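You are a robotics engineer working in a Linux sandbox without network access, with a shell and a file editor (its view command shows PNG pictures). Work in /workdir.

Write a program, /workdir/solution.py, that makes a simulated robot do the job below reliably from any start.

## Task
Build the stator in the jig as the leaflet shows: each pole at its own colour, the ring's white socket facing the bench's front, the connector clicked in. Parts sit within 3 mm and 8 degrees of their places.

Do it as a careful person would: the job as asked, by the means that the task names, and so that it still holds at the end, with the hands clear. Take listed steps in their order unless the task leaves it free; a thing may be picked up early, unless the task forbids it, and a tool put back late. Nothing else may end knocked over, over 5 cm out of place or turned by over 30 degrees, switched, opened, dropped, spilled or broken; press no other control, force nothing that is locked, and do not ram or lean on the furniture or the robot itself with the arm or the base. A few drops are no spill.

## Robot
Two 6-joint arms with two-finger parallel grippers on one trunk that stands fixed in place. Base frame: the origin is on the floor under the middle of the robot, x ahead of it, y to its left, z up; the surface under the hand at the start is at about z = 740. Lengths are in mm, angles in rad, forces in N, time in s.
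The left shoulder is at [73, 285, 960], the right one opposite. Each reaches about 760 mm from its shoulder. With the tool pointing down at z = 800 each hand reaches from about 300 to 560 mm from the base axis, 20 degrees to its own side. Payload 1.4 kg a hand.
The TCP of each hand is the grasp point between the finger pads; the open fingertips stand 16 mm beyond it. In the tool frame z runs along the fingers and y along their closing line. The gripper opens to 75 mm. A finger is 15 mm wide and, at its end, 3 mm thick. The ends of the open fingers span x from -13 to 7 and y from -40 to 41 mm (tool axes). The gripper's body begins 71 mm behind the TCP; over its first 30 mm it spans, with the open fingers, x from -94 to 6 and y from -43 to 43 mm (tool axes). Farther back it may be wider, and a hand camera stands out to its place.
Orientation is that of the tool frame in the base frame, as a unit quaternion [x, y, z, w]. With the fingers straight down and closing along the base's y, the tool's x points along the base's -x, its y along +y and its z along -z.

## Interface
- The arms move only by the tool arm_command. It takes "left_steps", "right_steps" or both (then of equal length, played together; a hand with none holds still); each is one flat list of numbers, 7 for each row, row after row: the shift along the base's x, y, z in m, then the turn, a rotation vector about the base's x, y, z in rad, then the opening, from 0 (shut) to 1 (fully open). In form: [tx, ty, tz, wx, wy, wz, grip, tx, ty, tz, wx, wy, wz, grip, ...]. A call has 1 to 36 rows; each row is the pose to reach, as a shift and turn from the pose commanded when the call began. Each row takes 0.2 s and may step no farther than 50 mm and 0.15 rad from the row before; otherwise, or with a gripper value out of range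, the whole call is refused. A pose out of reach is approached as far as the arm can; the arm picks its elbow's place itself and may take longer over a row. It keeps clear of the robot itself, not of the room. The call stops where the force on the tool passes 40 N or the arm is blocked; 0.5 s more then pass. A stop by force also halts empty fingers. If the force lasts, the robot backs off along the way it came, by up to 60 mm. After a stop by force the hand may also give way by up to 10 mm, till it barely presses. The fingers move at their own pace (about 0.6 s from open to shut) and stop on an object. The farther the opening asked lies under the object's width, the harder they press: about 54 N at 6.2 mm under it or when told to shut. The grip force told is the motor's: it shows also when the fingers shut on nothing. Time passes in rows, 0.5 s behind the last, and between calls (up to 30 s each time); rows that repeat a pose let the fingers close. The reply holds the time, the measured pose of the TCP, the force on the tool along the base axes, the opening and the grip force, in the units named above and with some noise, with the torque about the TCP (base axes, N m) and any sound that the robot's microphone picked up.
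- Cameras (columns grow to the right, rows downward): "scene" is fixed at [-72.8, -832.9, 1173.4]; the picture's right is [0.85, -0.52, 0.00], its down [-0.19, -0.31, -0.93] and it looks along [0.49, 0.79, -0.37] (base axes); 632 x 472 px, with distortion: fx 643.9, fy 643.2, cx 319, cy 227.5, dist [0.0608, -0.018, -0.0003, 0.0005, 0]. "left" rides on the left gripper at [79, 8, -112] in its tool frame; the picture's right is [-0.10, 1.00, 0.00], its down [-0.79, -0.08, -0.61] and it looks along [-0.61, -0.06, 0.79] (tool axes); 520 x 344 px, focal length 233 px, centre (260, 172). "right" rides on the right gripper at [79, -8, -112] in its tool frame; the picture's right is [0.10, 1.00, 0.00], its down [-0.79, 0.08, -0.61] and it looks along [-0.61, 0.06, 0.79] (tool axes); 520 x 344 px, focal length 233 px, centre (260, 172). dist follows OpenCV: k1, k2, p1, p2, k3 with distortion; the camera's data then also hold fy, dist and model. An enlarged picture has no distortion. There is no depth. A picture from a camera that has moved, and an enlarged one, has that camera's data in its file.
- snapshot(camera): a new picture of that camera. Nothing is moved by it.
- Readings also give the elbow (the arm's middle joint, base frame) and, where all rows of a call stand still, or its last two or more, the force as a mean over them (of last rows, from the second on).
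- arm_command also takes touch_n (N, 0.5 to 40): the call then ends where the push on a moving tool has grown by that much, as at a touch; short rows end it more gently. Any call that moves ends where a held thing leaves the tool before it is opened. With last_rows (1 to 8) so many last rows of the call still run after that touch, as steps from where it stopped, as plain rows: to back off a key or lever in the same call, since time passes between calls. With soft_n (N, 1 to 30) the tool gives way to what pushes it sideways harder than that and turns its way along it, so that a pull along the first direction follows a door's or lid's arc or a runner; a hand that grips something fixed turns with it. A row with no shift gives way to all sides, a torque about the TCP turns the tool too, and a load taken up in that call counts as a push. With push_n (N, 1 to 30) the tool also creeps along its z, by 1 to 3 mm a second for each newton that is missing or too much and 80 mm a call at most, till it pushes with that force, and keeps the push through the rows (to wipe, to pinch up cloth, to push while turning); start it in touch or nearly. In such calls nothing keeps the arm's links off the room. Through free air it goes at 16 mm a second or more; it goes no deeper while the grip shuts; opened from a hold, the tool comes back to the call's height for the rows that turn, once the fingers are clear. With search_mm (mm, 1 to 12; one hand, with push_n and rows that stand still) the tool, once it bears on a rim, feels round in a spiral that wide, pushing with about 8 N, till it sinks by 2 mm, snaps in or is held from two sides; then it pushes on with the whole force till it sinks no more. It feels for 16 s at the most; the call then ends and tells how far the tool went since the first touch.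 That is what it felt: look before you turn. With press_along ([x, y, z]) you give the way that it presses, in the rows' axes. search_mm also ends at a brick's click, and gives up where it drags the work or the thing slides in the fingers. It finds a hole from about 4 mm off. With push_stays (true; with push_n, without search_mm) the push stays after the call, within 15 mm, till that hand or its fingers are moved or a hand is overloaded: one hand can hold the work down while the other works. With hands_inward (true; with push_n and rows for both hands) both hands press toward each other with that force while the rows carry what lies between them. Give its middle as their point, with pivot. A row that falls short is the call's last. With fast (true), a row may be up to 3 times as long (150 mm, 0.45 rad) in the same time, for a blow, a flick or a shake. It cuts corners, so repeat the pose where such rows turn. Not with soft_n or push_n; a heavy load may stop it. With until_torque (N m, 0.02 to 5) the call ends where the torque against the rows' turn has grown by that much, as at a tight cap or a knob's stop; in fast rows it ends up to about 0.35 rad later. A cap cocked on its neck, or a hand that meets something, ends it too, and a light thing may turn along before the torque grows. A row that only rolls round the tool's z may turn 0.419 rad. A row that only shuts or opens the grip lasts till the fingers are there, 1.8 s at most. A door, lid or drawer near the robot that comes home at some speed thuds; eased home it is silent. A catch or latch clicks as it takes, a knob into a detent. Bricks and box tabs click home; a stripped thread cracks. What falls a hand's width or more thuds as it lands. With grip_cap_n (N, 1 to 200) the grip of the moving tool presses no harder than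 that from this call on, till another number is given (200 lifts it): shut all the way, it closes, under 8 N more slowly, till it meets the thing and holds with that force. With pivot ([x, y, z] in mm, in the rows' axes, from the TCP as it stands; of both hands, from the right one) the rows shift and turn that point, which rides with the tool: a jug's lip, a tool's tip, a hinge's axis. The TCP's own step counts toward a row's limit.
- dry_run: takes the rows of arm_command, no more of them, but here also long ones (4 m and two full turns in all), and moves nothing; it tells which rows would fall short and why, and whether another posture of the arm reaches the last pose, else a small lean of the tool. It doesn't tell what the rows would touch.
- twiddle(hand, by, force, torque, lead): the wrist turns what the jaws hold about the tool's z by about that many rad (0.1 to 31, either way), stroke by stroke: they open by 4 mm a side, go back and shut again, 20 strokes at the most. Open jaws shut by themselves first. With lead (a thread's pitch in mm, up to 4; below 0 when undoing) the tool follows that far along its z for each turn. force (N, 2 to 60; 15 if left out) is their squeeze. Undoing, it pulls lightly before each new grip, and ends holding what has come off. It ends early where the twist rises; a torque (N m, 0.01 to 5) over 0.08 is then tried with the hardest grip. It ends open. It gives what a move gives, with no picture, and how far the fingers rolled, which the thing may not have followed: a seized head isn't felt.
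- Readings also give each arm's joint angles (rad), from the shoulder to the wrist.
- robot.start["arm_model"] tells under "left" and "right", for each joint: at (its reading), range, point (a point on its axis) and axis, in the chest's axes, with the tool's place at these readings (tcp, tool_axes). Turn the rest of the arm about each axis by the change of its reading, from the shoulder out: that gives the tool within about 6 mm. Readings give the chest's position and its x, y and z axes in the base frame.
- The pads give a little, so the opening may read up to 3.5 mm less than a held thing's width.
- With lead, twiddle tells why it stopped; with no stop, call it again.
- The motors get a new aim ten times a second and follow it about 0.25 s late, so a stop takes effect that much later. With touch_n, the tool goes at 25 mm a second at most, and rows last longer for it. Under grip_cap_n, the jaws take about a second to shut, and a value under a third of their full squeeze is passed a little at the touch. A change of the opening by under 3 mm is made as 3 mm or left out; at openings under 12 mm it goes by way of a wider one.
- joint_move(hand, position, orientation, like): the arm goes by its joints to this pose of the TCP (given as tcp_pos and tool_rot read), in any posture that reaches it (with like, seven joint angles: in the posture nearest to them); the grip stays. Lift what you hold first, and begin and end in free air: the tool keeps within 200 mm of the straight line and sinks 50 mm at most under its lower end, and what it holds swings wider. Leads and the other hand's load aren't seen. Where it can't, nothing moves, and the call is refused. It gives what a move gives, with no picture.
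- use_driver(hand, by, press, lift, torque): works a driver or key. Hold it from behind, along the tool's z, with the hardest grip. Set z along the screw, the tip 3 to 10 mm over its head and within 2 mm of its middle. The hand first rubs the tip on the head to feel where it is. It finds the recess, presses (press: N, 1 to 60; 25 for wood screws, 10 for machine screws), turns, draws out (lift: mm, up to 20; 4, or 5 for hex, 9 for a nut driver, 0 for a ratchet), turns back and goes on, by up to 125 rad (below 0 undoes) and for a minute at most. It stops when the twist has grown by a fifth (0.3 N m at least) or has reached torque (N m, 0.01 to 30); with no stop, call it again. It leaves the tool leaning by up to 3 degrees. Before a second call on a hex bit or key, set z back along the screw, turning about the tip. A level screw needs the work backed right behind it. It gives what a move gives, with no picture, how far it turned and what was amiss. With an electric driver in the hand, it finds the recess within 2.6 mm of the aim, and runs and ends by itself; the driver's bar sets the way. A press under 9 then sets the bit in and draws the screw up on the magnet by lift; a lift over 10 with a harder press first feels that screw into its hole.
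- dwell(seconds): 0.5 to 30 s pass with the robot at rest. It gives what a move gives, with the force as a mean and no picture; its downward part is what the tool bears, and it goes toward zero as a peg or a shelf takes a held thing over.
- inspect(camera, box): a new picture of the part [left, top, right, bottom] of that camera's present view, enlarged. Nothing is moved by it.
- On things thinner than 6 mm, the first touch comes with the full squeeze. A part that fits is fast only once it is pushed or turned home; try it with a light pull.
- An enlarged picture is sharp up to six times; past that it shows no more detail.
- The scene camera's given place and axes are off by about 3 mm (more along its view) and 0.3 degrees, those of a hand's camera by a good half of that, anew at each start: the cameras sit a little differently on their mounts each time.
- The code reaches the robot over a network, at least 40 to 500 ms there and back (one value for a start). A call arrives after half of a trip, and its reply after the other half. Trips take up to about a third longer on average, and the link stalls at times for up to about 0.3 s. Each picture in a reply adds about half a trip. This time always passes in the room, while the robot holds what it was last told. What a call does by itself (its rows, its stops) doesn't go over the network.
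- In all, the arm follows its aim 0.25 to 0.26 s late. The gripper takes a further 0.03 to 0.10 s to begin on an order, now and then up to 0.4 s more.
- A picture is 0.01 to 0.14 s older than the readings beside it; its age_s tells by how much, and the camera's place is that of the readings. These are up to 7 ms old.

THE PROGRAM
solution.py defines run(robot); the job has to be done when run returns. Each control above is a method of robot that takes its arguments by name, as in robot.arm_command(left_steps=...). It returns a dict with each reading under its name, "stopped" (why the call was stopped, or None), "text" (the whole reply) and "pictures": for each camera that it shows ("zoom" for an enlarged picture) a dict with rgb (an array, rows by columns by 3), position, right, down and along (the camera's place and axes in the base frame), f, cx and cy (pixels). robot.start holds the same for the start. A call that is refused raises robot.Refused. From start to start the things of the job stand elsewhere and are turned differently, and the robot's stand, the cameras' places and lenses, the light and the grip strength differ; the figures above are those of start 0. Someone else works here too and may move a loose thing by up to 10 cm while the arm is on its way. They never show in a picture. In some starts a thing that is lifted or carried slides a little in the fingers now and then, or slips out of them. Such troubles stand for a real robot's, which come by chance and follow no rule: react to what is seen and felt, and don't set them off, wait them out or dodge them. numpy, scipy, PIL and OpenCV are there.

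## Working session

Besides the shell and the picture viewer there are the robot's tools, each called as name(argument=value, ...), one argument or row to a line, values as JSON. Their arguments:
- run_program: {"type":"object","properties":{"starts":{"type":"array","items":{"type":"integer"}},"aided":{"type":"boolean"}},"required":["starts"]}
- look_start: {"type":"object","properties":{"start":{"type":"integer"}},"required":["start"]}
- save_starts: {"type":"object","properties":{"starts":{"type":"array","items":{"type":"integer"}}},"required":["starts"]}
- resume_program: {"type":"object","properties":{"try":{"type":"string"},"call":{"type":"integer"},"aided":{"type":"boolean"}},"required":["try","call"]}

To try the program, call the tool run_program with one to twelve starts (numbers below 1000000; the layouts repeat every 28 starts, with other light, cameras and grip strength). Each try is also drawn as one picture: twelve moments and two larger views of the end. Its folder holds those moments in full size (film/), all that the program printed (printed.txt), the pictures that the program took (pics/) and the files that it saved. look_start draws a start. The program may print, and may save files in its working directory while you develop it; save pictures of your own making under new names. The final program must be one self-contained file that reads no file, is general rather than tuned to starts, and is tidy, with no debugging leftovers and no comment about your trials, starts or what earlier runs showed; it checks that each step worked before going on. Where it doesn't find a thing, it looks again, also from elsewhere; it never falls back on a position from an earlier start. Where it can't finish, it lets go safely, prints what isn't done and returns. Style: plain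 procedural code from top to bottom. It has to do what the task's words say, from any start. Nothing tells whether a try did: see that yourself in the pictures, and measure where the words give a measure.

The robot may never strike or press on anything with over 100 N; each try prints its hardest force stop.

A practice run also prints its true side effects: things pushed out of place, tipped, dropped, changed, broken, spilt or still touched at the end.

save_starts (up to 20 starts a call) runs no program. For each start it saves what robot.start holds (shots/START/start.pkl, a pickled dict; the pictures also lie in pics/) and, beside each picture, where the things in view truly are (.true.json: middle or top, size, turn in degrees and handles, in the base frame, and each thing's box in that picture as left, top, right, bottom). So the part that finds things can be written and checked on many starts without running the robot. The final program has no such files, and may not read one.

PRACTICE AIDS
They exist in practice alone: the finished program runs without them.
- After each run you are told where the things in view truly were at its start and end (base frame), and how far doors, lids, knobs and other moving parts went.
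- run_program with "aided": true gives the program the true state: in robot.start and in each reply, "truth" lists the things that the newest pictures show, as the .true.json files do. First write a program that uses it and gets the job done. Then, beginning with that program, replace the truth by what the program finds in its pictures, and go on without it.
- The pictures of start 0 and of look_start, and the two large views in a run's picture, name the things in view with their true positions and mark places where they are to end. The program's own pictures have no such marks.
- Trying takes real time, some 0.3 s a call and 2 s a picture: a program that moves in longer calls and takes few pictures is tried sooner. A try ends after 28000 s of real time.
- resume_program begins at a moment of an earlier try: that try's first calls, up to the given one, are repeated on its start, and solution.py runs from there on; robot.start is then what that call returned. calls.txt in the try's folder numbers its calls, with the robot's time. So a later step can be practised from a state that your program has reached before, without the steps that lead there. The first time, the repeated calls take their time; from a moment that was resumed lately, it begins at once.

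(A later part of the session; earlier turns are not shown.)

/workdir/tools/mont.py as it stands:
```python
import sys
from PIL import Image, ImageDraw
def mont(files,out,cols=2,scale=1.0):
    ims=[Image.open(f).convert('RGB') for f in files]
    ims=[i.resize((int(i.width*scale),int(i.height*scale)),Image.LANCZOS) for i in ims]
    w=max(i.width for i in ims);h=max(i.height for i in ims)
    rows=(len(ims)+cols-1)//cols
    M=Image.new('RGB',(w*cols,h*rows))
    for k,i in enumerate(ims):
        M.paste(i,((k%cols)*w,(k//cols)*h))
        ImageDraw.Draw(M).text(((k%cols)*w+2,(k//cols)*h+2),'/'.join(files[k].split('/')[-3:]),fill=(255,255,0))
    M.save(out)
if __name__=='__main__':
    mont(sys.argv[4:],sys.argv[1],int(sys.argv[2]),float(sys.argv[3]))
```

View /workdir/tmp/a.png

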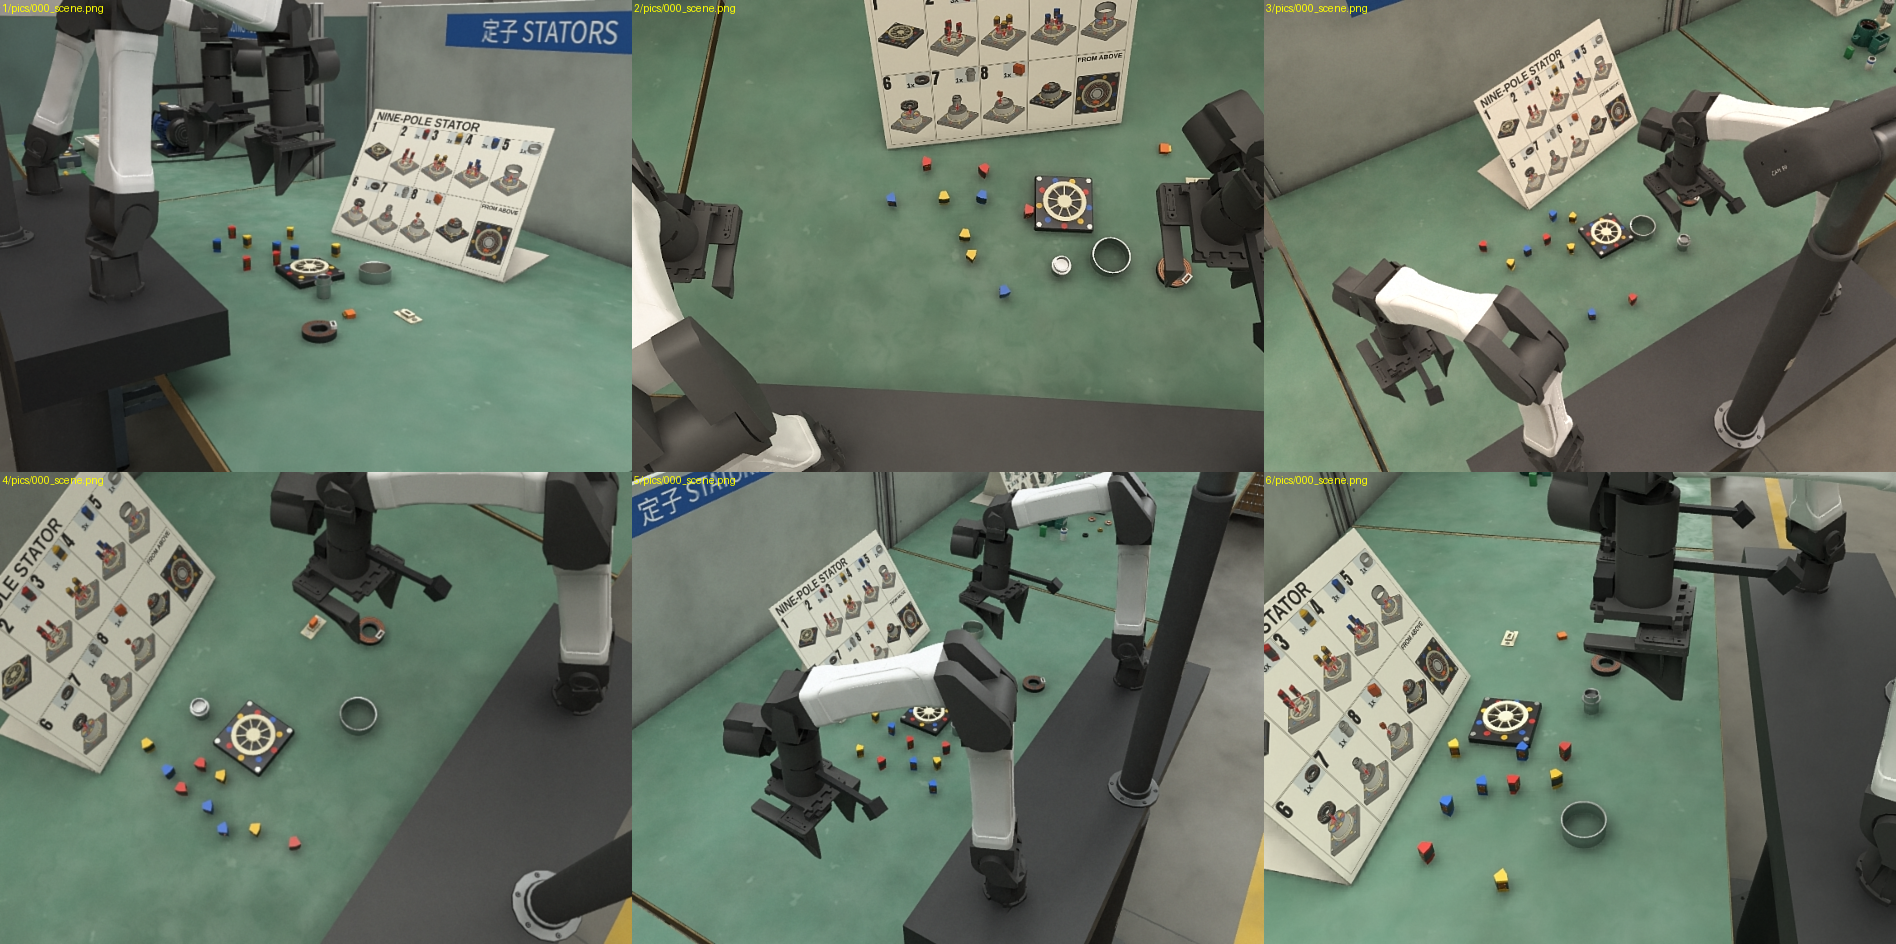

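View /workdir/tmp/b.png

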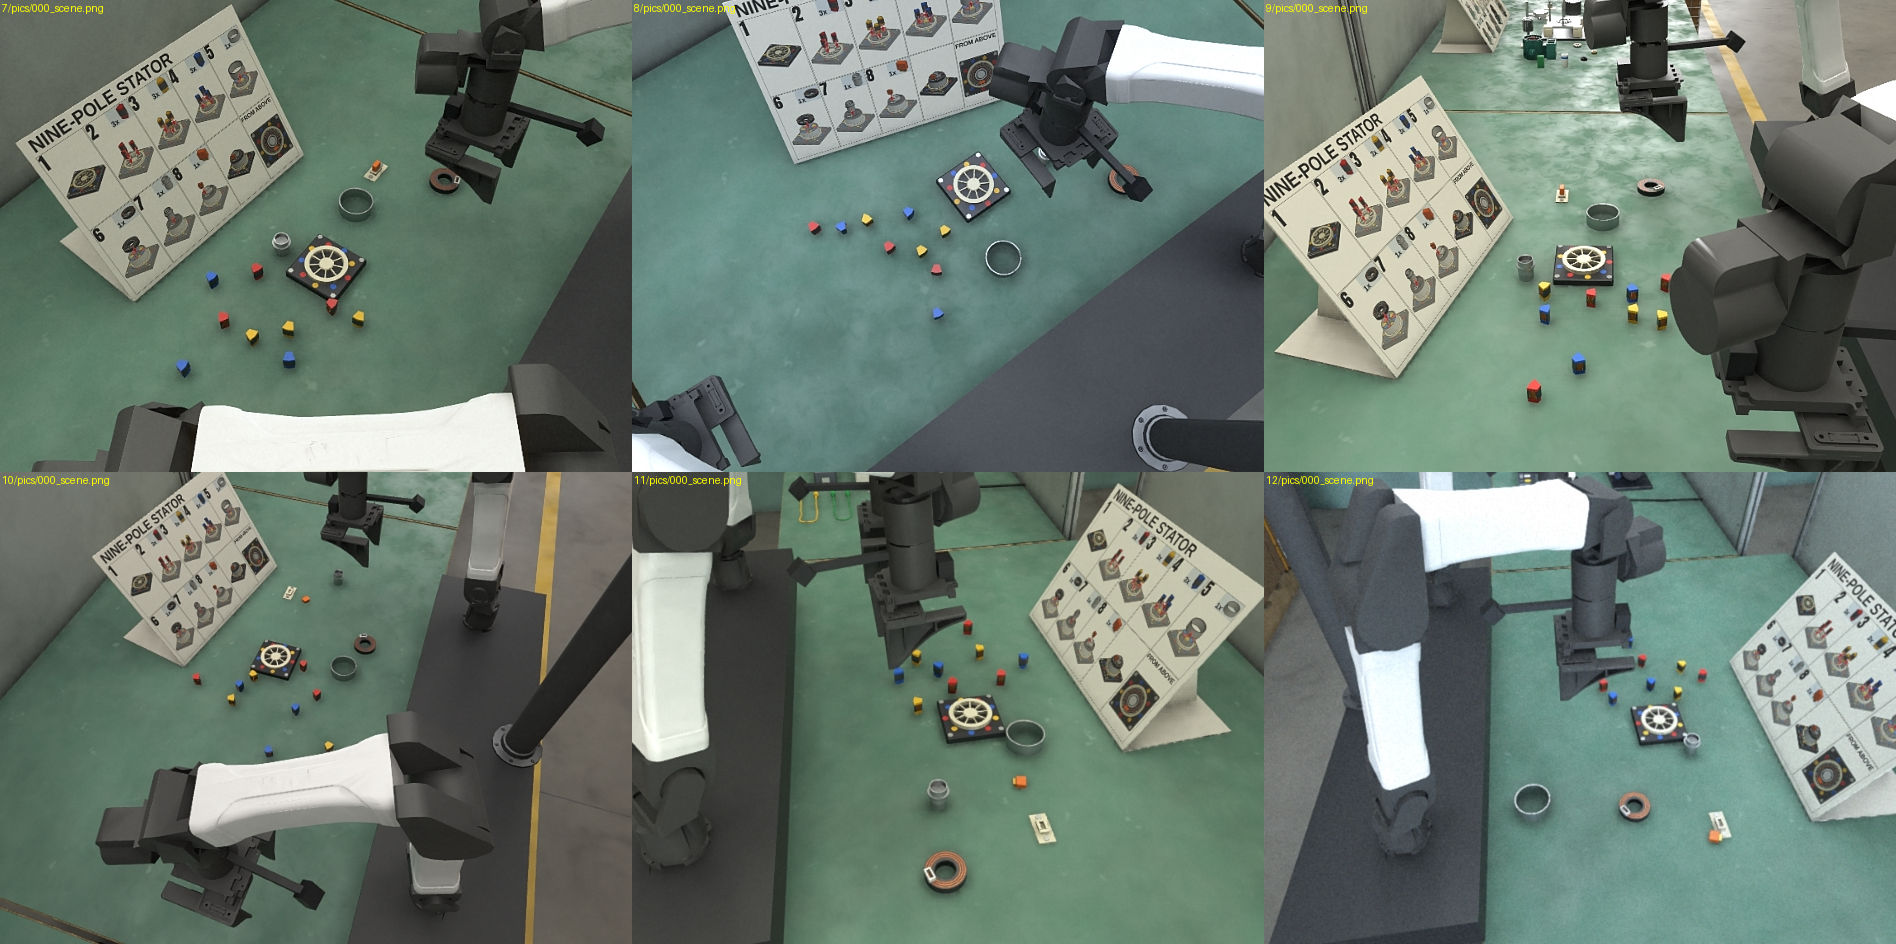

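```bash
cd /workdir; cat > solution.py <<'E'
import numpy as np, pickle, time, os
from scipy.spatial.transform import Rotation as Rot
def down(yaw,tilt=0):
    return Rot.from_euler('z',yaw,degrees=True)*Rot.from_euler('y',180+tilt,degrees=True)
def run(robot):
    st={'r':robot.start}
    log=[]
    print(os.getcwd())
    def show(r):
        print(r['t'],r['right_tcp_pos'],np.round(np.degrees((Rot.from_quat(r['right_tool_rot'])*down(0).inv()).as_rotvec()),2),r['right_ft_force'],r['right_finger_gap'],r['stopped'],list(r['pictures']))
    def go(p,R,g=1,hold=0):
        r=st['r']
        d=np.array(p)-r['right_tcp_pos']; w=(R*Rot.from_quat(r['right_tool_rot']).inv()).as_rotvec()
        n=int(max(np.linalg.norm(d)/25,np.linalg.norm(w)/0.12))+1
        rows=[list(d*k/n/1000)+list(w*k/n)+[g] for k in list(range(1,n+1))+[n]*hold]
        t=time.time()
        r=robot.arm_command(right_steps=[float(x) for x in np.ravel(rows)])
        print('goal',p,'wall',round(time.time()-t,2),end=' ');show(r); st['r']=r
        return r
    def zoom(P,half):
        s=robot.snapshot(camera='right'); c=s['pictures']['right']
        v=np.array(P)-c['position']; z=v@c['along']; u=c['cx']+c['f']*(v@c['right'])/z; w=c['cy']+c['f']*(v@c['down'])/z
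        h=half*c['f']/z
        t=time.time()
        q=robot.inspect(camera='right',box=[u-h*1.5,w-h,u+h*1.5,w+h])
        print('wall',time.time()-t,q['text'],{k:v for k,v in q['pictures']['zoom'].items() if k!='rgb'},[u-h*1.5,w-h,u+h*1.5,w+h],list(q),list(s))
        log.append((st['r'],s,q))
    r=go([440,-150,850],down(0)); print(r['text'])
    go([440,-150,850],down(0))
    go([440,-150,850],down(0))
    zoom([450,-150,752],70)
    go([440,-150,800],down(0))
    go([440,-150,800],down(0))
    zoom([450,-150,752],60)
    go([440,-150,800],down(0),0.3,3)
    zoom([440,-150,795],20)
    go([440,-150,800],down(0),0.0,3)
    zoom([440,-150,795],20)
    robot.inspect(camera='scene',box=[310,190,430,280])
    for ax in range(3):
        for sg in (1,-1):
            for k in range(8):
                row=[0.]*7; row[ax]=sg*0.001; row[6]=0
                r=robot.arm_command(right_steps=row); print(ax,sg,end=' ');show(r); print('    ',r['right_joint angles'])
    st['r']=r
    go([440,-150,800],down(60),0.3,3)
    robot.inspect(camera='scene',box=[310,190,430,280])
    go([440,-150,800],down(-35),0.3,3)
    robot.inspect(camera='scene',box=[310,190,430,280])
    print(robot.dry_run(right_steps=[0.2,0.1,0,0,0,0,1]))
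    pickle.dump(log,open('log.pkl','wb'))
E
```

```text
(no output)
```

run_program(
  starts=[0],
)

```text
start 0: the program ran to its end; ended at 53 s after 69 calls; force stops 0; side effects: none; picture: runs/003_start0/film.png
truly, at the start (base frame, mm): red wound pole middle [336.0, -44.0, 753.0], turned -153.0 degrees; yellow wound pole middle [537.0, -32.0, 753.0], turned -158.0 degrees; blue wound pole middle [392.0, -54.0, 753.0], turned 45.0 degrees; red wound pole middle [424.0, -6.0, 753.0], turned -121.0 degrees; yellow wound pole middle [495.0, -32.0, 753.0], turned -24.0 degrees; blue wound pole middle [267.0, -2.0, 753.0], turned -157.0 degrees; red wound pole middle [511.0, 107.0, 753.0], turned 165.0 degrees; yellow wound pole middle [307.0, 7.0, 753.0], turned 156.0 degrees; blue wound pole middle [355.0, 59.0, 753.0], turned -150.0 degrees; stator shell middle [268.0, -348.0, 751.0], turned 92.0 degrees; bus ring middle [422.0, -430.0, 749.0], turned -69.0 degrees; rotor can middle [525.0, -169.0, 759.0], turned 154.0 degrees; phase connector middle [439.0, -352.0, 744.0], turned -173.0 degrees
truly, at the end (base frame, mm): red wound pole middle [336.0, -44.0, 753.0], turned -153.0 degrees; yellow wound pole middle [537.0, -32.0, 753.0], turned -158.0 degrees; blue wound pole middle [392.0, -54.0, 753.0], turned 45.0 degrees; red wound pole middle [424.0, -6.0, 753.0], turned -121.0 degrees; yellow wound pole middle [495.0, -32.0, 753.0], turned -24.0 degrees; blue wound pole middle [267.0, -2.0, 753.0], turned -157.0 degrees; red wound pole middle [511.0, 107.0, 753.0], turned 165.0 degrees; yellow wound pole middle [307.0, 7.0, 753.0], turned 156.0 degrees; blue wound pole middle [355.0, 59.0, 753.0], turned -150.0 degrees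; stator shell middle [268.0, -348.0, 751.0], turned 92.0 degrees; bus ring middle [422.0, -430.0, 749.0], turned -69.0 degrees; rotor can middle [525.0, -169.0, 759.0], turned 154.0 degrees; phase connector middle [439.0, -352.0, 744.0], turned -173.0 degrees; nine-pole stator leaflet middle [726.0, -166.0, 873.0], turned -100.0 degrees
2 1 35.8 [435.4, -149.9, 796.5] [-0.34  1.03  0.46] [1.6, 0.0, -0.1] 0.0 None []
     [0.344, 0.848, 0.0, 1.367, 0.946, 1.569, 0.335]
2 1 36.5 [435.2, -149.8, 796.5] [-0.34  1.15  0.46] [0.3, 0.5, -2.2] 0.0 None []
     [0.344, 0.848, 0.0, 1.367, 0.948, 1.569, 0.335]
2 1 37.3 [435.2, -150.0, 796.5] [-0.34  1.15  0.46] [1.0, 0.2, -1.6] 0.0 None []
     [0.344, 0.848, 0.0, 1.367, 0.948, 1.569, 0.335]
2 1 38.0 [435.1, -149.9, 796.7] [-0.34  1.15  0.46] [1.5, 0.0, -1.3] 0.0 None []
     [0.344, 0.846, 0.0, 1.367, 0.948, 1.569, 0.335]
2 1 38.8 [435.1, -149.9, 796.7] [-0.34  1.15  0.46] [1.2, 0.5, -0.4] 0.0 None []
     [0.344, 0.846, 0.0, 1.367, 0.948, 1.569, 0.335]
2 1 39.6 [434.3, -150.3, 796.9] [-0.34  1.26  0.46] [0.5, 0.3, -0.9] 0.0 None []
     [0.344, 0.846, 0.0, 1.367, 0.951, 1.569, 0.335]
2 -1 40.4 [434.4, -150.3, 796.8] [-0.34  1.15  0.46] [1.0, 0.8, -0.9] 0.0 None []
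     [0.344, 0.846, 0.0, 1.367, 0.951, 1.569, 0.335]
2 -1 41.1 [434.3, -150.1, 796.7] [-0.34  1.15  0.46] [0.5, 0.3, -1.3] 0.0 None []
     [0.344, 0.848, 0.0, 1.367, 0.951, 1.569, 0.335]
2 -1 41.9 [434.4, -150.0, 796.7] [-0.34  1.15  0.46] [0.3, 0.6, -0.9] 0.0 None []
     [0.344, 0.848, 0.0, 1.367, 0.949, 1.569, 0.335]
2 -1 42.6 [434.7, -150.1, 796.6] [-0.34  1.15  0.46] [1.2, 0.5, -1.1] 0.0 None []
     [0.344, 0.848, 0.0, 1.367, 0.949, 1.569, 0.335]
2 -1 43.4 [434.8, -149.9, 796.5] [-0.34  1.15  0.46] [1.5, 0.8, -0.5] 0.0 None []
     [0.344, 0.848, 0.0, 1.367, 0.948, 1.569, 0.335]
2 -1 44.1 [434.8, -149.8, 796.5] [-0.34  1.15  0.57] [2.0, 0.5, -0.1] 0.0 None []
     [0.346, 0.848, 0.0, 1.367, 0.948, 1.569, 0.335]
2 -1 44.9 [434.8, -149.8, 796.4] [-0.34  1.15  0.57] [0.8, 0.6, -1.0] 0.0 None []
     [0.346, 0.848, 0.0, 1.367, 0.948, 1.569, 0.335]
2 -1 45.6 [435.5, -149.6, 796.3] [-0.34  1.03  0.46] [2.9, 1.0, 0.3] 0.0 None []
     [0.344, 0.848, 0.0, 1.367, 0.946, 1.569, 0.335]
goal [440, -150, 800] wall 1.51 48.6 [441.0, -156.0, 794.0] [ 0.24  0.96 58.98] [3.9, 1.0, -0.7] 22.1 None []
goal [440, -150, 800] wall 2.12 52.6 [437.0, -143.4, 800.2] [ -1.39   0.46 -32.77] [3.5, 0.7, -1.4] 22.1 None []
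{'stopped': None, 'text': "right hand would fall short: row 1 (row 1: the arm can't take that pose from this posture; short by 131.0 mm and 0.0 rad; no clear posture reaches the last pose from here)", 'right hand would fall short': "row 1 (row 1: the arm can't take that pose from this posture; short by 131.0 mm and 0.0 rad; no clear posture reaches the last pose from here)", 'pictures': {}}
```

```bash
cd /workdir; R=runs/003_start0; ls $R $R/pics; grep -v '^left' $R/printed.txt | cut -c1-600 | awk '/^     \[/{printf "%s\n",$0;next}{printf "\n%s",$0}' | grep -v '^$' | head -64; python3 tools/mont.py tmp/a.png 3 1 $R/pics/0{0[1-9],1*}_*.png
```

```text
runs/003_start0:
calls.txt
film
film.png
log.pkl
pics
printed.txt
solution.py

runs/003_start0/pics:
000_left.json
000_left.png
000_right.json
000_right.png
000_scene.json
000_scene.png
004_right.json
004_right.png
005_zoom.json
005_zoom.png
009_right.json
009_right.png
010_zoom.json
010_zoom.png
012_right.json
012_right.png
013_zoom.json
013_zoom.png
015_right.json
015_right.png
016_zoom.json
016_zoom.png
017_zoom.json
017_zoom.png
075_zoom.json
075_zoom.png
077_zoom.json
077_zoom.png
/workdir/runs/003_start0
goal [440, -150, 850] wall 1.36 2.6 [439.9, -153.2, 855.3] [ 0.34 -0.57  0.57] [-4.0, -2.3, -1.1] 75.0 None []
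t: 2.6
right_tcp_pos: [439.9, -153.2, 855.3]
right_tool_rot: [-0.005, 1.0, 0.003, 0.005]
right_ft_force: [-4.0, -2.3, -1.1]
right_moment: [0.02, -0.02, 0.04]
right_finger_gap: 75.0
right_finger_force: 0.0
right_joint angles: [0.333, 0.752, 0.0, 1.286, 1.093, 1.569, 0.325]
right_elbow: [249.0, -233.9, 1152.9]
right joints allow a turn about the tool's z of: [1.745, -2.443]
chest position: [-0.1, 0.0, 960.0]
chest axes: [[1.0, 0.0, 0.0], [0.0, 1.0, 0.0], [0.0, 0.0, 1.0]]
goal [440, -150, 850] wall 0.42 3.4 [439.9, -149.3, 851.3] [ 0.23 -0.23 -0.34] [-3.6, -1.5, -0.3] 75.0 None []
goal [440, -150, 850] wall 0.38 4.2 [440.9, -148.8, 849.1] [ 0.    0.11 -0.57] [-4.8, -1.6, 0.3] 75.0 None []
wall 0.31213927268981934 2.32 times; it has an f, cx and cy of its own {'position': array([ 361.3, -154.3,  961.1]), 'right': array([-0.0914,  0.9958,  0.0022]), 'down': array([0.7888, 0.071 , 0.6106]), 'along': array([ 0.6078,  0.0575, -0.7919]), 'f': 539.7, 'cx': 270.8, 'cy': 313.2, 'age_s': 0.043} [np.float64(143.8865285402975), np.float64(36.72373115760125), np.float64(366.7622025148604), np.float64(185.30751380730987)] ['stopped', 'text', '2.32 times; it has an f, cx and cy of its own', 'pictures'] ['stopped', 'text', 'taken', 'pictures']
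goal [440, -150, 800] wall 0.53 5.3 [438.7, -149.7, 803.7] [-0.46  1.15 -0.34] [0.7, -0.1, 1.2] 75.0 None []
goal [440, -150, 800] wall 0.6 6.0 [442.1, -148.4, 797.0] [ 0.11 -0.34 -0.23] [1.3, 0.1, 0.8] 75.0 None []
wall 0.2769131660461426 2.18 times; it has an f, cx and cy of its own {'position': array([ 362.3, -154.5,  907.9]), 'right': array([-0.0959,  0.9954,  0.0054]), 'down': array([0.7809, 0.0719, 0.6204]), 'along': array([ 0.6172,  0.0638, -0.7842]), 'f': 507.5, 'cx': 273.5, 'cy': 250.6, 'age_s': 0.048} [np.float64(135.32707647623894), np.float64(56.89866310731206), np.float64(372.27979605620953), np.float64(214.8671428272924)] ['stopped', 'text', '2.18 times; it has an f, cx and cy of its own', 'pictures'] ['stopped', 'text', 'taken', 'pictures']
goal [440, -150, 800] wall 0.72 7.6 [440.4, -149.3, 794.2] [ 0.11 -0.23  0.23] [1.0, 0.6, 0.1] 22.1 None []
wall 0.3284742832183838 5.04 times; it has an f, cx and cy of its own {'position': array([ 360. , -156.1,  905.9]), 'right': array([-0.1022,  0.9948,  0.0037]), 'down': array([0.785 , 0.0784, 0.6145]), 'along': array([ 0.611 ,  0.0657, -0.7889]), 'f': 1175.8, 'cx': 281.7, 'cy': 213.9, 'age_s': 0.03} [np.float64(204.5787113571434), np.float64(129.61274967320998), np.float64(306.83814322871615), np.float64(197.78570425425852)] ['stopped', 'text', '5.04 times; it has an f, cx and cy of its own', 'pictures'] ['stopped', 'text', 'taken', 'pictures']
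goal [440, -150, 800] wall 0.68 9.1 [439.3, -150.1, 794.8] [-0.    0.23  0.11] [1.7, 0.5, -1.5] 0.0 None []
wall 0.291126012802124 5.08 times; it has an f, cx and cy of its own {'position': array([ 359.6, -156.6,  906.8]), 'right': array([-0.101 ,  0.9949,  0.002 ]), 'down': array([0.7883, 0.0788, 0.6103]), 'along': array([ 0.607 ,  0.0632, -0.7922]), 'f': 1184.5, 'cx': 275.5, 'cy': 209.3, 'age_s': 0.026} [np.float64(206.24075393278417), np.float64(130.83656941379752), np.float64(307.74460173129887), np.float64(198.50580127947399)] ['stopped', 'text', '5.08 times; it has an f, cx and cy of its own', 'pictures'] ['stopped', 'text', 'taken', 'pictures']
0 1 10.1 [439.2, -150.9, 795.0] [-0.    0.23  0.11] [0.1, 0.6, -0.9] 0.0 None []     [0.339, 0.848, 0.0, 1.37, 0.929, 1.569, 0.337]
0 1 10.8 [438.3, -151.1, 794.8] [-0.11  0.46  0.11] [-1.6, -0.6, 0.1] 0.0 None []     [0.339, 0.848, 0.0, 1.37, 0.932, 1.569, 0.337]
0 1 11.6 [438.7, -151.0, 795.9] [-0.11  0.46  0.11] [-2.2, -1.3, -0.6] 0.0 None []     [0.339, 0.848, 0.0, 1.365, 0.935, 1.569, 0.337]
0 1 12.3 [441.5, -150.6, 798.8] [-0.    0.11  0.11] [-3.0, -0.9, 0.0] 0.0 None []     [0.337, 0.848, 0.0, 1.351, 0.944, 1.571, 0.337]
0 1 13.1 [442.2, -150.5, 799.2] [-0.    0.    0.11] [-2.8, -1.2, -0.3] 0.0 None []     [0.337, 0.848, 0.0, 1.349, 0.944, 1.571, 0.335]
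0 1 13.8 [442.2, -150.5, 799.5] [-0.    0.    0.11] [-2.0, -0.8, 0.6] 0.0 None []     [0.337, 0.848, 0.0, 1.347, 0.946, 1.571, 0.335]
0 1 14.6 [443.5, -150.5, 800.5] [ 0.11 -0.11  0.23] [-2.9, -1.2, 0.2] 0.0 None []     [0.337, 0.848, 0.0, 1.342, 0.948, 1.571, 0.333]
0 1 15.4 [445.4, -150.1, 802.3] [ 0.23 -0.34  0.23] [-3.8, -0.7, 0.0] 0.0 None []     [0.337, 0.848, 0.0, 1.333, 0.951, 1.571, 0.333]
0 -1 16.1 [445.3, -150.1, 802.3] [ 0.23 -0.34  0.23] [-2.3, 0.1, -0.3] 0.0 None []     [0.337, 0.848, 0.0, 1.333, 0.953, 1.571, 0.332]
0 -1 16.9 [445.3, -149.8, 802.3] [ 0.23 -0.46  0.34] [-1.5, -0.6, 0.7] 0.0 None []     [0.337, 0.848, 0.0, 1.333, 0.951, 1.571, 0.333]
0 -1 17.6 [445.2, -149.3, 802.5] [ 0.23 -0.46  0.34] [0.3, 0.0, -0.2] 0.0 None []     [0.337, 0.848, 0.0, 1.333, 0.951, 1.571, 0.333]
0 -1 18.4 [445.3, -149.4, 802.5] [ 0.23 -0.46  0.34] [1.5, 0.7, 0.4] 0.0 None []     [0.337, 0.848, 0.0, 1.333, 0.951, 1.571, 0.333]
0 -1 19.1 [443.4, -149.7, 801.4] [ 0.11 -0.11  0.23] [1.3, 0.8, -0.6] 0.0 None []     [0.339, 0.848, 0.0, 1.34, 0.951, 1.569, 0.333]
0 -1 19.9 [442.0, -149.7, 800.5] [-0.    0.11  0.34] [1.2, 0.4, -0.3] 0.0 None []     [0.339, 0.848, 0.0, 1.344, 0.951, 1.569, 0.333]
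0 -1 20.6 [438.3, -151.2, 798.1] [-0.23  0.69  0.34] [2.1, 0.6, 0.5] 0.0 None []     [0.339, 0.848, 0.0, 1.356, 0.949, 1.569, 0.333]
0 -1 21.4 [436.6, -151.9, 796.9] [-0.34  1.03  0.46] [3.1, 0.5, 0.1] 0.0 None []     [0.339, 0.848, 0.0, 1.363, 0.949, 1.569, 0.333]
1 1 22.2 [436.3, -151.0, 797.1] [-0.34  1.03  0.46] [2.8, 0.6, 0.0] 0.0 None []     [0.34, 0.848, 0.0, 1.363, 0.949, 1.569, 0.333]
1 1 22.9 [436.2, -150.9, 797.2] [-0.34  1.03  0.46] [2.7, 1.0, 0.0] 0.0 None []     [0.342, 0.848, 0.0, 1.363, 0.949, 1.569, 0.333]
1 1 23.7 [436.1, -150.8, 797.1] [-0.34  1.03  0.46] [1.5, 0.3, 0.1] 0.0 None []     [0.342, 0.848, 0.0, 1.363, 0.949, 1.569, 0.333]
1 1 24.4 [436.0, -150.8, 797.0] [-0.34  1.03  0.46] [0.1, 0.2, -1.2] 0.0 None []     [0.342, 0.848, 0.0, 1.363, 0.949, 1.569, 0.333]
1 1 25.2 [435.5, -149.9, 797.0] [-0.34  1.03  0.46] [-0.6, -0.6, -0.3] 0.0 None []     [0.344, 0.848, 0.0, 1.363, 0.949, 1.569, 0.333]
1 1 25.9 [435.4, -149.2, 796.9] [-0.34  1.03  0.57] [0.2, -0.5, -0.9] 0.0 None []     [0.346, 0.848, 0.0, 1.363, 0.949, 1.569, 0.335]
1 1 26.7 [434.7, -147.8, 796.8] [-0.34  1.15  0.8 ] [-0.8, -1.4, -0.1] 0.0 None []     [0.349, 0.848, 0.0, 1.363, 0.949, 1.569, 0.335]
1 1 27.5 [434.4, -147.4, 796.8] [-0.34  1.15  0.8 ] [-1.0, -1.4, -0.8] 0.0 None []     [0.351, 0.848, 0.0, 1.363, 0.949, 1.569, 0.337]
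1 -1 28.2 [434.5, -147.5, 796.8] [-0.34  1.15  0.8 ] [-1.3, -1.3, -0.1] 0.0 None []     [0.351, 0.848, 0.0, 1.363, 0.949, 1.569, 0.337]
1 -1 29.0 [434.6, -147.5, 796.8] [-0.34  1.03  0.8 ] [-1.2, -0.2, 0.2] 0.0 None []     [0.349, 0.848, 0.0, 1.363, 0.949, 1.569, 0.337]
1 -1 29.7 [434.7, -147.7, 796.9] [-0.34  1.03  0.8 ] [0.8, 0.5, -0.5] 0.0 None []     [0.349, 0.848, 0.0, 1.363, 0.949, 1.569, 0.337]
1 -1 30.5 [434.9, -148.2, 796.9] [-0.34  1.03  0.69] [0.2, -0.7, -1.0] 0.0 None []     [0.347, 0.848, 0.0, 1.363, 0.949, 1.569, 0.335]
1 -1 31.2 [435.3, -148.4, 796.9] [-0.34  1.03  0.69] [0.7, -0.1, 0.3] 0.0 None []     [0.347, 0.848, 0.0, 1.363, 0.949, 1.569, 0.335]
1 -1 32.0 [435.6, -148.9, 796.9] [-0.34  1.03  0.57] [1.3, 0.7, 0.5] 0.0 None []     [0.346, 0.848, 0.0, 1.363, 0.948, 1.569, 0.335]
1 -1 32.8 [435.6, -149.1, 797.1] [-0.34  1.03  0.57] [1.4, 0.9, -1.0] 0.0 None []     [0.346, 0.848, 0.0, 1.363, 0.948, 1.569, 0.335]
1 -1 33.5 [435.7, -149.8, 796.3] [-0.34  0.92  0.46] [2.5, 1.3, -0.1] 0.0 None []     [0.344, 0.848, 0.0, 1.367, 0.944, 1.569, 0.335]
2 1 34.3 [435.5, -149.9, 796.4] [-0.34  1.03  0.46] [1.7, 0.7, -0.5] 0.0 None []     [0.344, 0.848, 0.0, 1.367, 0.946, 1.569, 0.335]
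2 1 35.0 [435.5, -149.9, 796.4] [-0.34  1.03  0.46] [1.2, -0.1, -0.5] 0.0 None []     [0.344, 0.848, 0.0, 1.367, 0.946, 1.569, 0.335]
2 1 35.8 [435.4, -149.9, 796.5] [-0.34  1.03  0.46] [1.6, 0.0, -0.1] 0.0 None []     [0.344, 0.848, 0.0, 1.367, 0.946, 1.569, 0.335]
2 1 36.5 [435.2, -149.8, 796.5] [-0.34  1.15  0.46] [0.3, 0.5, -2.2] 0.0 None []     [0.344, 0.848, 0.0, 1.367, 0.948, 1.569, 0.335]
2 1 37.3 [435.2, -150.0, 796.5] [-0.34  1.15  0.46] [1.0, 0.2, -1.6] 0.0 None []     [0.344, 0.848, 0.0, 1.367, 0.948, 1.569, 0.335]
2 1 38.0 [435.1, -149.9, 796.7] [-0.34  1.15  0.46] [1.5, 0.0, -1.3] 0.0 None []     [0.344, 0.846, 0.0, 1.367, 0.948, 1.569, 0.335]
2 1 38.8 [435.1, -149.9, 796.7] [-0.34  1.15  0.46] [1.2, 0.5, -0.4] 0.0 None []     [0.344, 0.846, 0.0, 1.367, 0.948, 1.569, 0.335]
2 1 39.6 [434.3, -150.3, 796.9] [-0.34  1.26  0.46] [0.5, 0.3, -0.9] 0.0 None []     [0.344, 0.846, 0.0, 1.367, 0.951, 1.569, 0.335]
```

View /workdir/tmp/a.png

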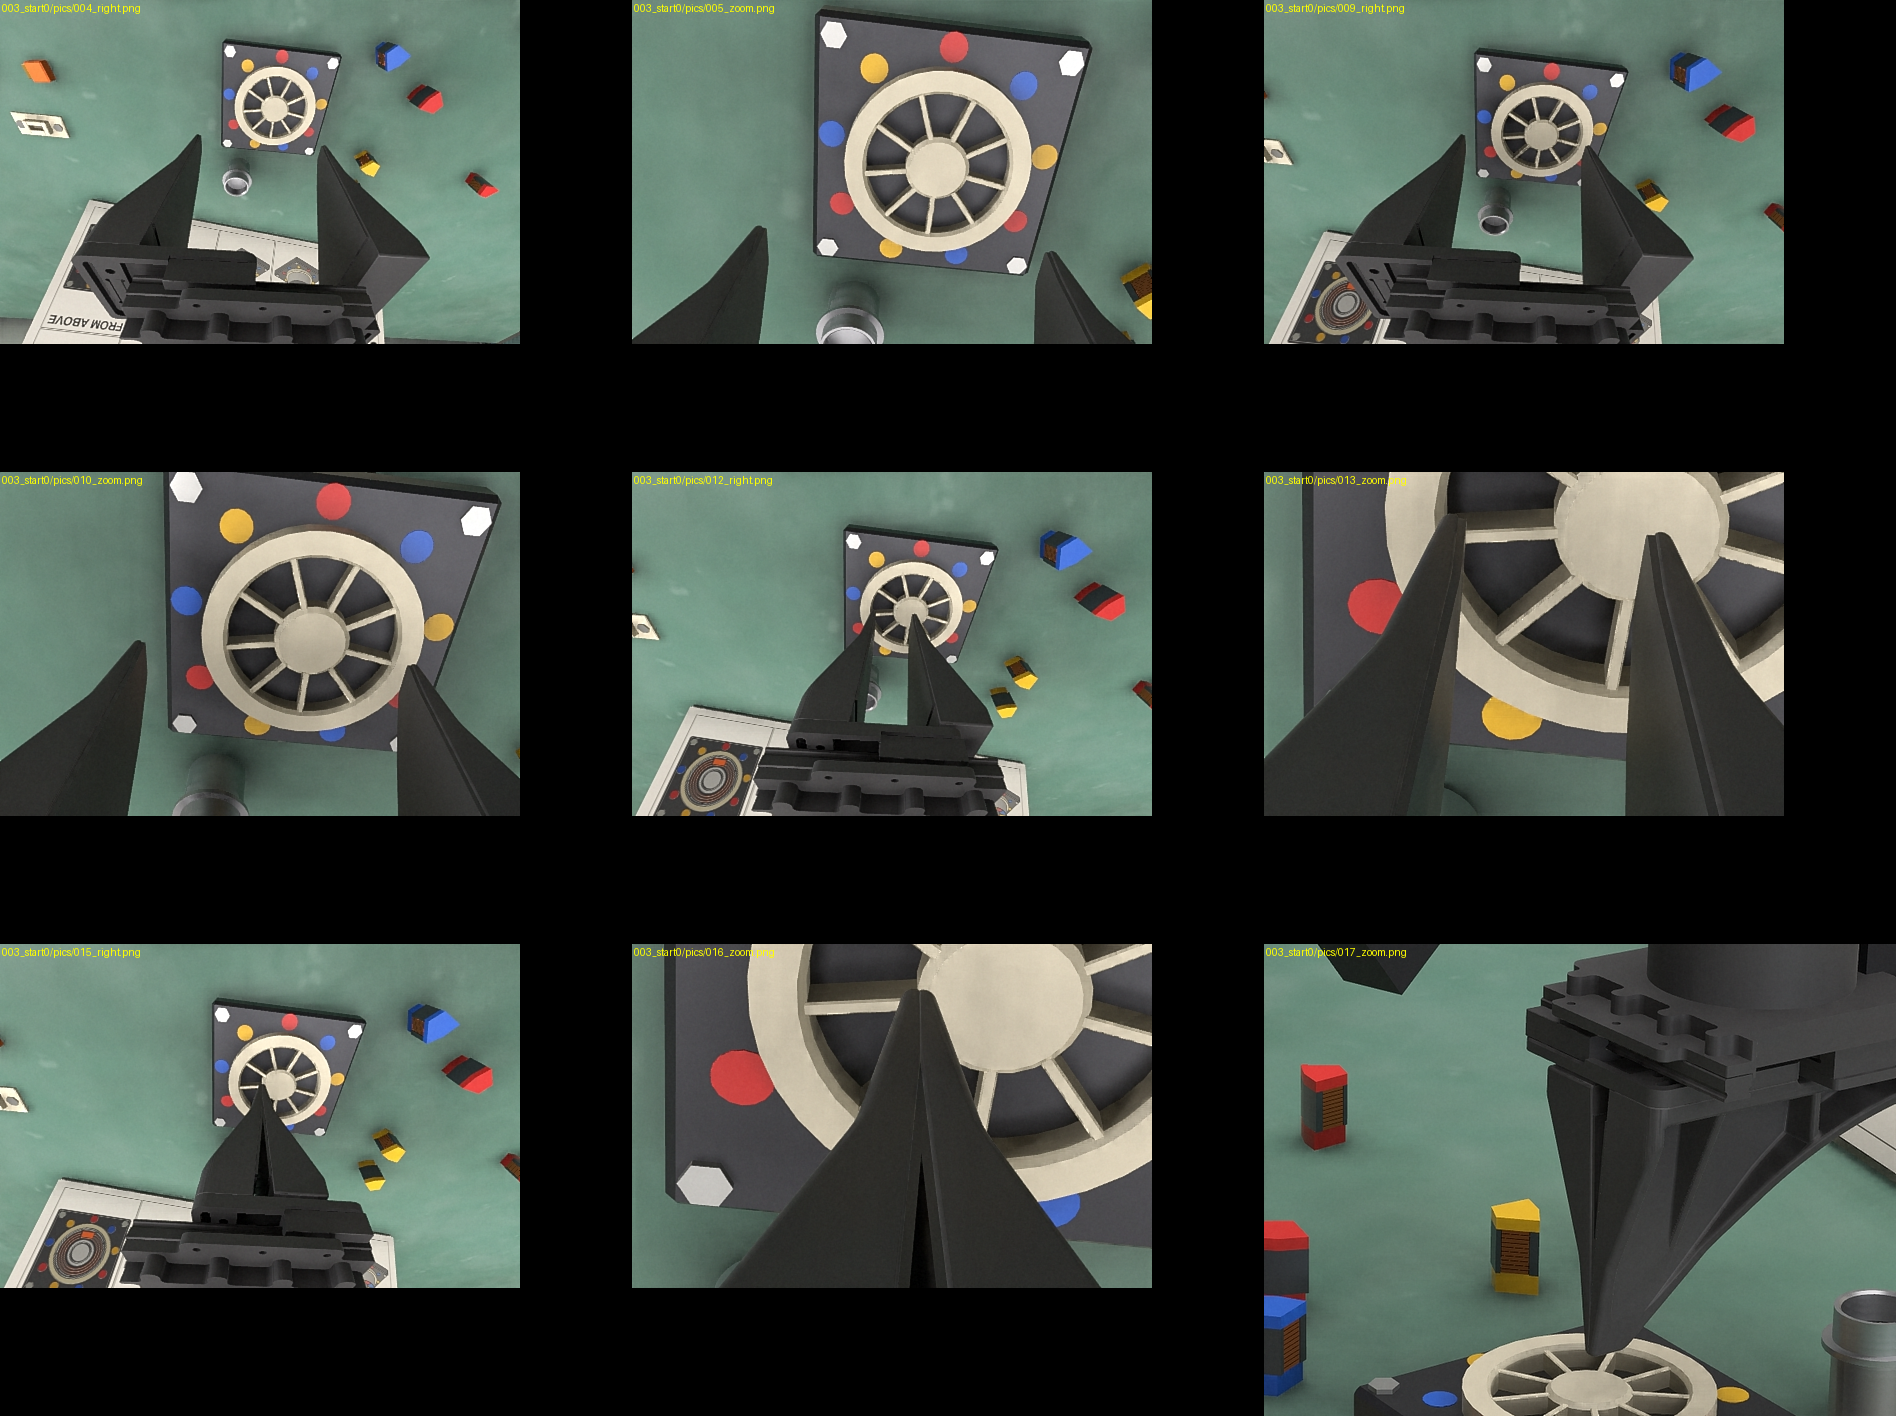

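```bash
cd /workdir; mkdir -p dev; cat > dev/kin.py <<'E'
import numpy as np, cv2, pickle, time, os
from scipy.spatial.transform import Rotation as Rot
BASE={'left':np.array([60.,300.,960.]),'right':np.array([60.,-300.,960.])}
L0,L1,L2,L3=20.,264.,252.24,74.0
BEND=0.24017
WRIST=np.array([-44.,0.,-166.3])
def rx(a): c,s=np.cos(a),np.sin(a); return np.array([[1,0,0],[0,c,-s],[0,s,c]])
def ry(a): c,s=np.cos(a),np.sin(a); return np.array([[c,0,s],[0,1,0],[-s,0,c]])
def rz(a): c,s=np.cos(a),np.sin(a); return np.array([[c,-s,0],[s,c,0],[0,0,1]])
def pose(R=np.eye(3),p=(0,0,0)):
    T=np.eye(4);T[:3,:3]=R;T[:3,3]=p;return T
def inv(T): return pose(T[:3,:3].T,-T[:3,:3].T@T[:3,3])
DOWN=ry(np.pi)
def fk(hand,q):
    a=q[1]; b=q[1]+q[2]-BEND; c=q[1]+q[2]+q[3]
    W=np.array([L0+L1*np.sin(a)+L2*np.sin(b)+L3*np.sin(c),0,L1*np.cos(a)+L2*np.cos(b)+L3*np.cos(c)])
    R=rz(q[0])@ry(c)@rx(q[4])@rz(q[5])
    return pose(R,BASE[hand]+rz(q[0])@W-R@WRIST)
def ik(hand,T):
    W=T[:3,3]+T[:3,:3]@WRIST-BASE[hand]
    q0=np.arctan2(W[1],W[0])
    M=rz(-q0)@T[:3,:3]
    c=np.arctan2(M[0,2],M[2,2])%(2*np.pi); q4=-np.arcsin(np.clip(M[1,2],-1,1)); q5=np.arctan2(M[1,0],M[1,1])
    r=np.hypot(W[0],W[1])-L0-L3*np.sin(c); z=W[2]-L3*np.cos(c)
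    k=(r*r+z*z-L1*L1-L2*L2)/(2*L1*L2)
    if abs(k)>1: return None
    e=np.arccos(k); a=np.arctan2(r,z)-np.arctan2(L2*np.sin(e),L1+L2*np.cos(e))
    return np.array([q0,a,e+BEND,c-a-e-BEND,q4,q5])
def read_pose(r,hand): return pose(Rot.from_quat(r[hand+'_tool_rot']).as_matrix(),r[hand+'_tcp_pos'])
def cam_pose(c): return pose(Rot.from_matrix(np.array([c['right'],c['down'],c['along']]).T).as_matrix(),c['position'])
def rv(R): return Rot.from_matrix(R[:3,:3]).as_rotvec()
E
cat > tmp/t.py <<'E'
import sys; sys.path.insert(0,'dev')
from kin import *
np.set_printoptions(precision=4,suppress=True,linewidth=150)
for s in range(14):
    p=pickle.load(open(f'shots/{s}/start.pkl','rb'))
    for h in ('left','right'):
        m=p['arm_model'][h]
        T=pose(Rot.from_matrix(np.array(m['tool_axes']).T).as_matrix(),np.array(m['tcp'])+[0,0,960])
        at=np.array(m['at'])[[0,1,3,4,5,6]]; at[4]-=np.pi/2
        if h=='left': at*=[-1,1,1,1,-1,-1]
        C=inv(read_pose(p,h))@cam_pose(p['pictures'][h])
        if s<6: print(s,h,ik(h,T)-at,(fk(h,at)-T)[:3,3].round(2),(read_pose(p,h)-T)[:3,3],C[:3,3].round(1),rv(C))
for r,s,q in pickle.load(open('runs/003_start0/log.pkl','rb')):
    T=read_pose(r,'right'); C=inv(T)@cam_pose(s['pictures']['right'])
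    print(ik('right',T),r['right_joint angles'],C[:3,3].round(1),rv(C), (inv(cam_pose(q['pictures']['zoom']))@cam_pose(s['pictures']['right']))[:3,3].round(2))
E
python3 tmp/t.py; python3 tools/mont.py tmp/a.png 2 1 runs/003_start0/pics/07*.png
```

```text
0 left [-0.0002  0.      0.0001 -0.0002  0.     -0.0002] [0.04 0.07 0.02] [-0.1  0.   0.1] [  79.7    8.  -110.7] [-0.4992 -0.5467  1.6015]
0 right [-0.0002  0.     -0.0002  0.0001  0.     -0.0002] [-0.03  0.05 -0.04] [0. 0. 0.] [  80.1   -6.2 -111.8] [-0.5346 -0.4819  1.4145]
1 left [ 0.0001 -0.0001 -0.0001  0.0002  0.0001  0.    ] [ 0.01 -0.03 -0.06] [ 0.1 -0.3 -0.1] [  79.7    7.9 -110.7] [-0.4957 -0.5491  1.6025]
1 right [-0.      0.0002 -0.     -0.0002  0.      0.    ] [-0.06 -0.01  0.05] [-0.2 -0.1  0.1] [  79.7   -6.5 -111.8] [-0.5333 -0.4847  1.4151]
2 left [-0.      0.     -0.     -0.0001  0.0001 -0.0002] [-0.03  0.01  0.01] [ 0.3  0.  -0.2] [  80.1    7.7 -111.1] [-0.4966 -0.5475  1.6015]
2 right [ 0.0001  0.     -0.0002  0.0001 -0.0001  0.    ] [-0.   -0.05 -0.03] [-0.1 -0.1 -0.1] [  79.9   -6.5 -111.9] [-0.532  -0.4822  1.4156]
3 left [ 0.      0.0002 -0.0001 -0.0001  0.      0.    ] [-0.05 -0.03  0.02] [0. 0. 0.] [  79.6    7.7 -111.1] [-0.4967 -0.5467  1.601 ]
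3 right [-0.0001  0.0001  0.0002 -0.0001  0.     -0.0001] [-0.01  0.03  0.07] [-0.2 -0.1  0. ] [  79.8   -6.4 -111.8] [-0.5346 -0.483   1.4141]
4 left [0.0002 0.     0.0001 0.     0.     0.0001] [ 0.06 -0.03  0.02] [ 0.1 -0.1 -0.1] [  79.8    7.9 -111. ] [-0.4987 -0.5489  1.5985]
4 right [ 0.      0.0001 -0.0001  0.0002  0.      0.0001] [ 0.01 -0.01 -0.02] [ 0.  -0.3  0. ] [  80.1   -6.2 -111.7] [-0.5355 -0.4854  1.4123]
5 left [-0.0001 -0.0002 -0.      0.0001  0.0001  0.    ] [ 0.01  0.03 -0.05] [0.2 0.  0. ] [  79.6    7.8 -110.9] [-0.4968 -0.5465  1.6023]
5 right [ 0.      0.     -0.0001  0.0001  0.     -0.    ] [-0.02 -0.01 -0.03] [-0.1  0.   0. ] [  80.2   -6.5 -111.9] [-0.5367 -0.4848  1.4177]
[ 0.3407  0.7811  1.2626  1.0998 -0.0007  0.3507] [0.34, 0.782, 0.0, 1.262, 1.1, 1.569, 0.349] [  79.8   -6.2 -111.7] [-0.5362 -0.4814  1.4123] [ 0.1  -0.05  0.08]
[0.3415 0.8475 1.3588 0.9289 0.0001 0.3455] [0.342, 0.848, 0.0, 1.356, 0.932, 1.571, 0.346] [  79.4   -6.2 -111.6] [-0.5384 -0.4821  1.414 ] [ 0.03 -0.11 -0.34]
[ 0.3414  0.8471  1.372   0.918  -0.0006  0.3374] [0.34, 0.848, 0.0, 1.37, 0.92, 1.569, 0.339] [  80.    -6.3 -112. ] [-0.5343 -0.4811  1.4157] [0. 0. 0.]
[ 0.34    0.8492  1.3672  0.929  -0.0013  0.338 ] [0.34, 0.848, 0.0, 1.368, 0.927, 1.569, 0.339] [  80.2   -6.3 -111.7] [-0.5363 -0.4833  1.4142] [0. 0. 0.]
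```

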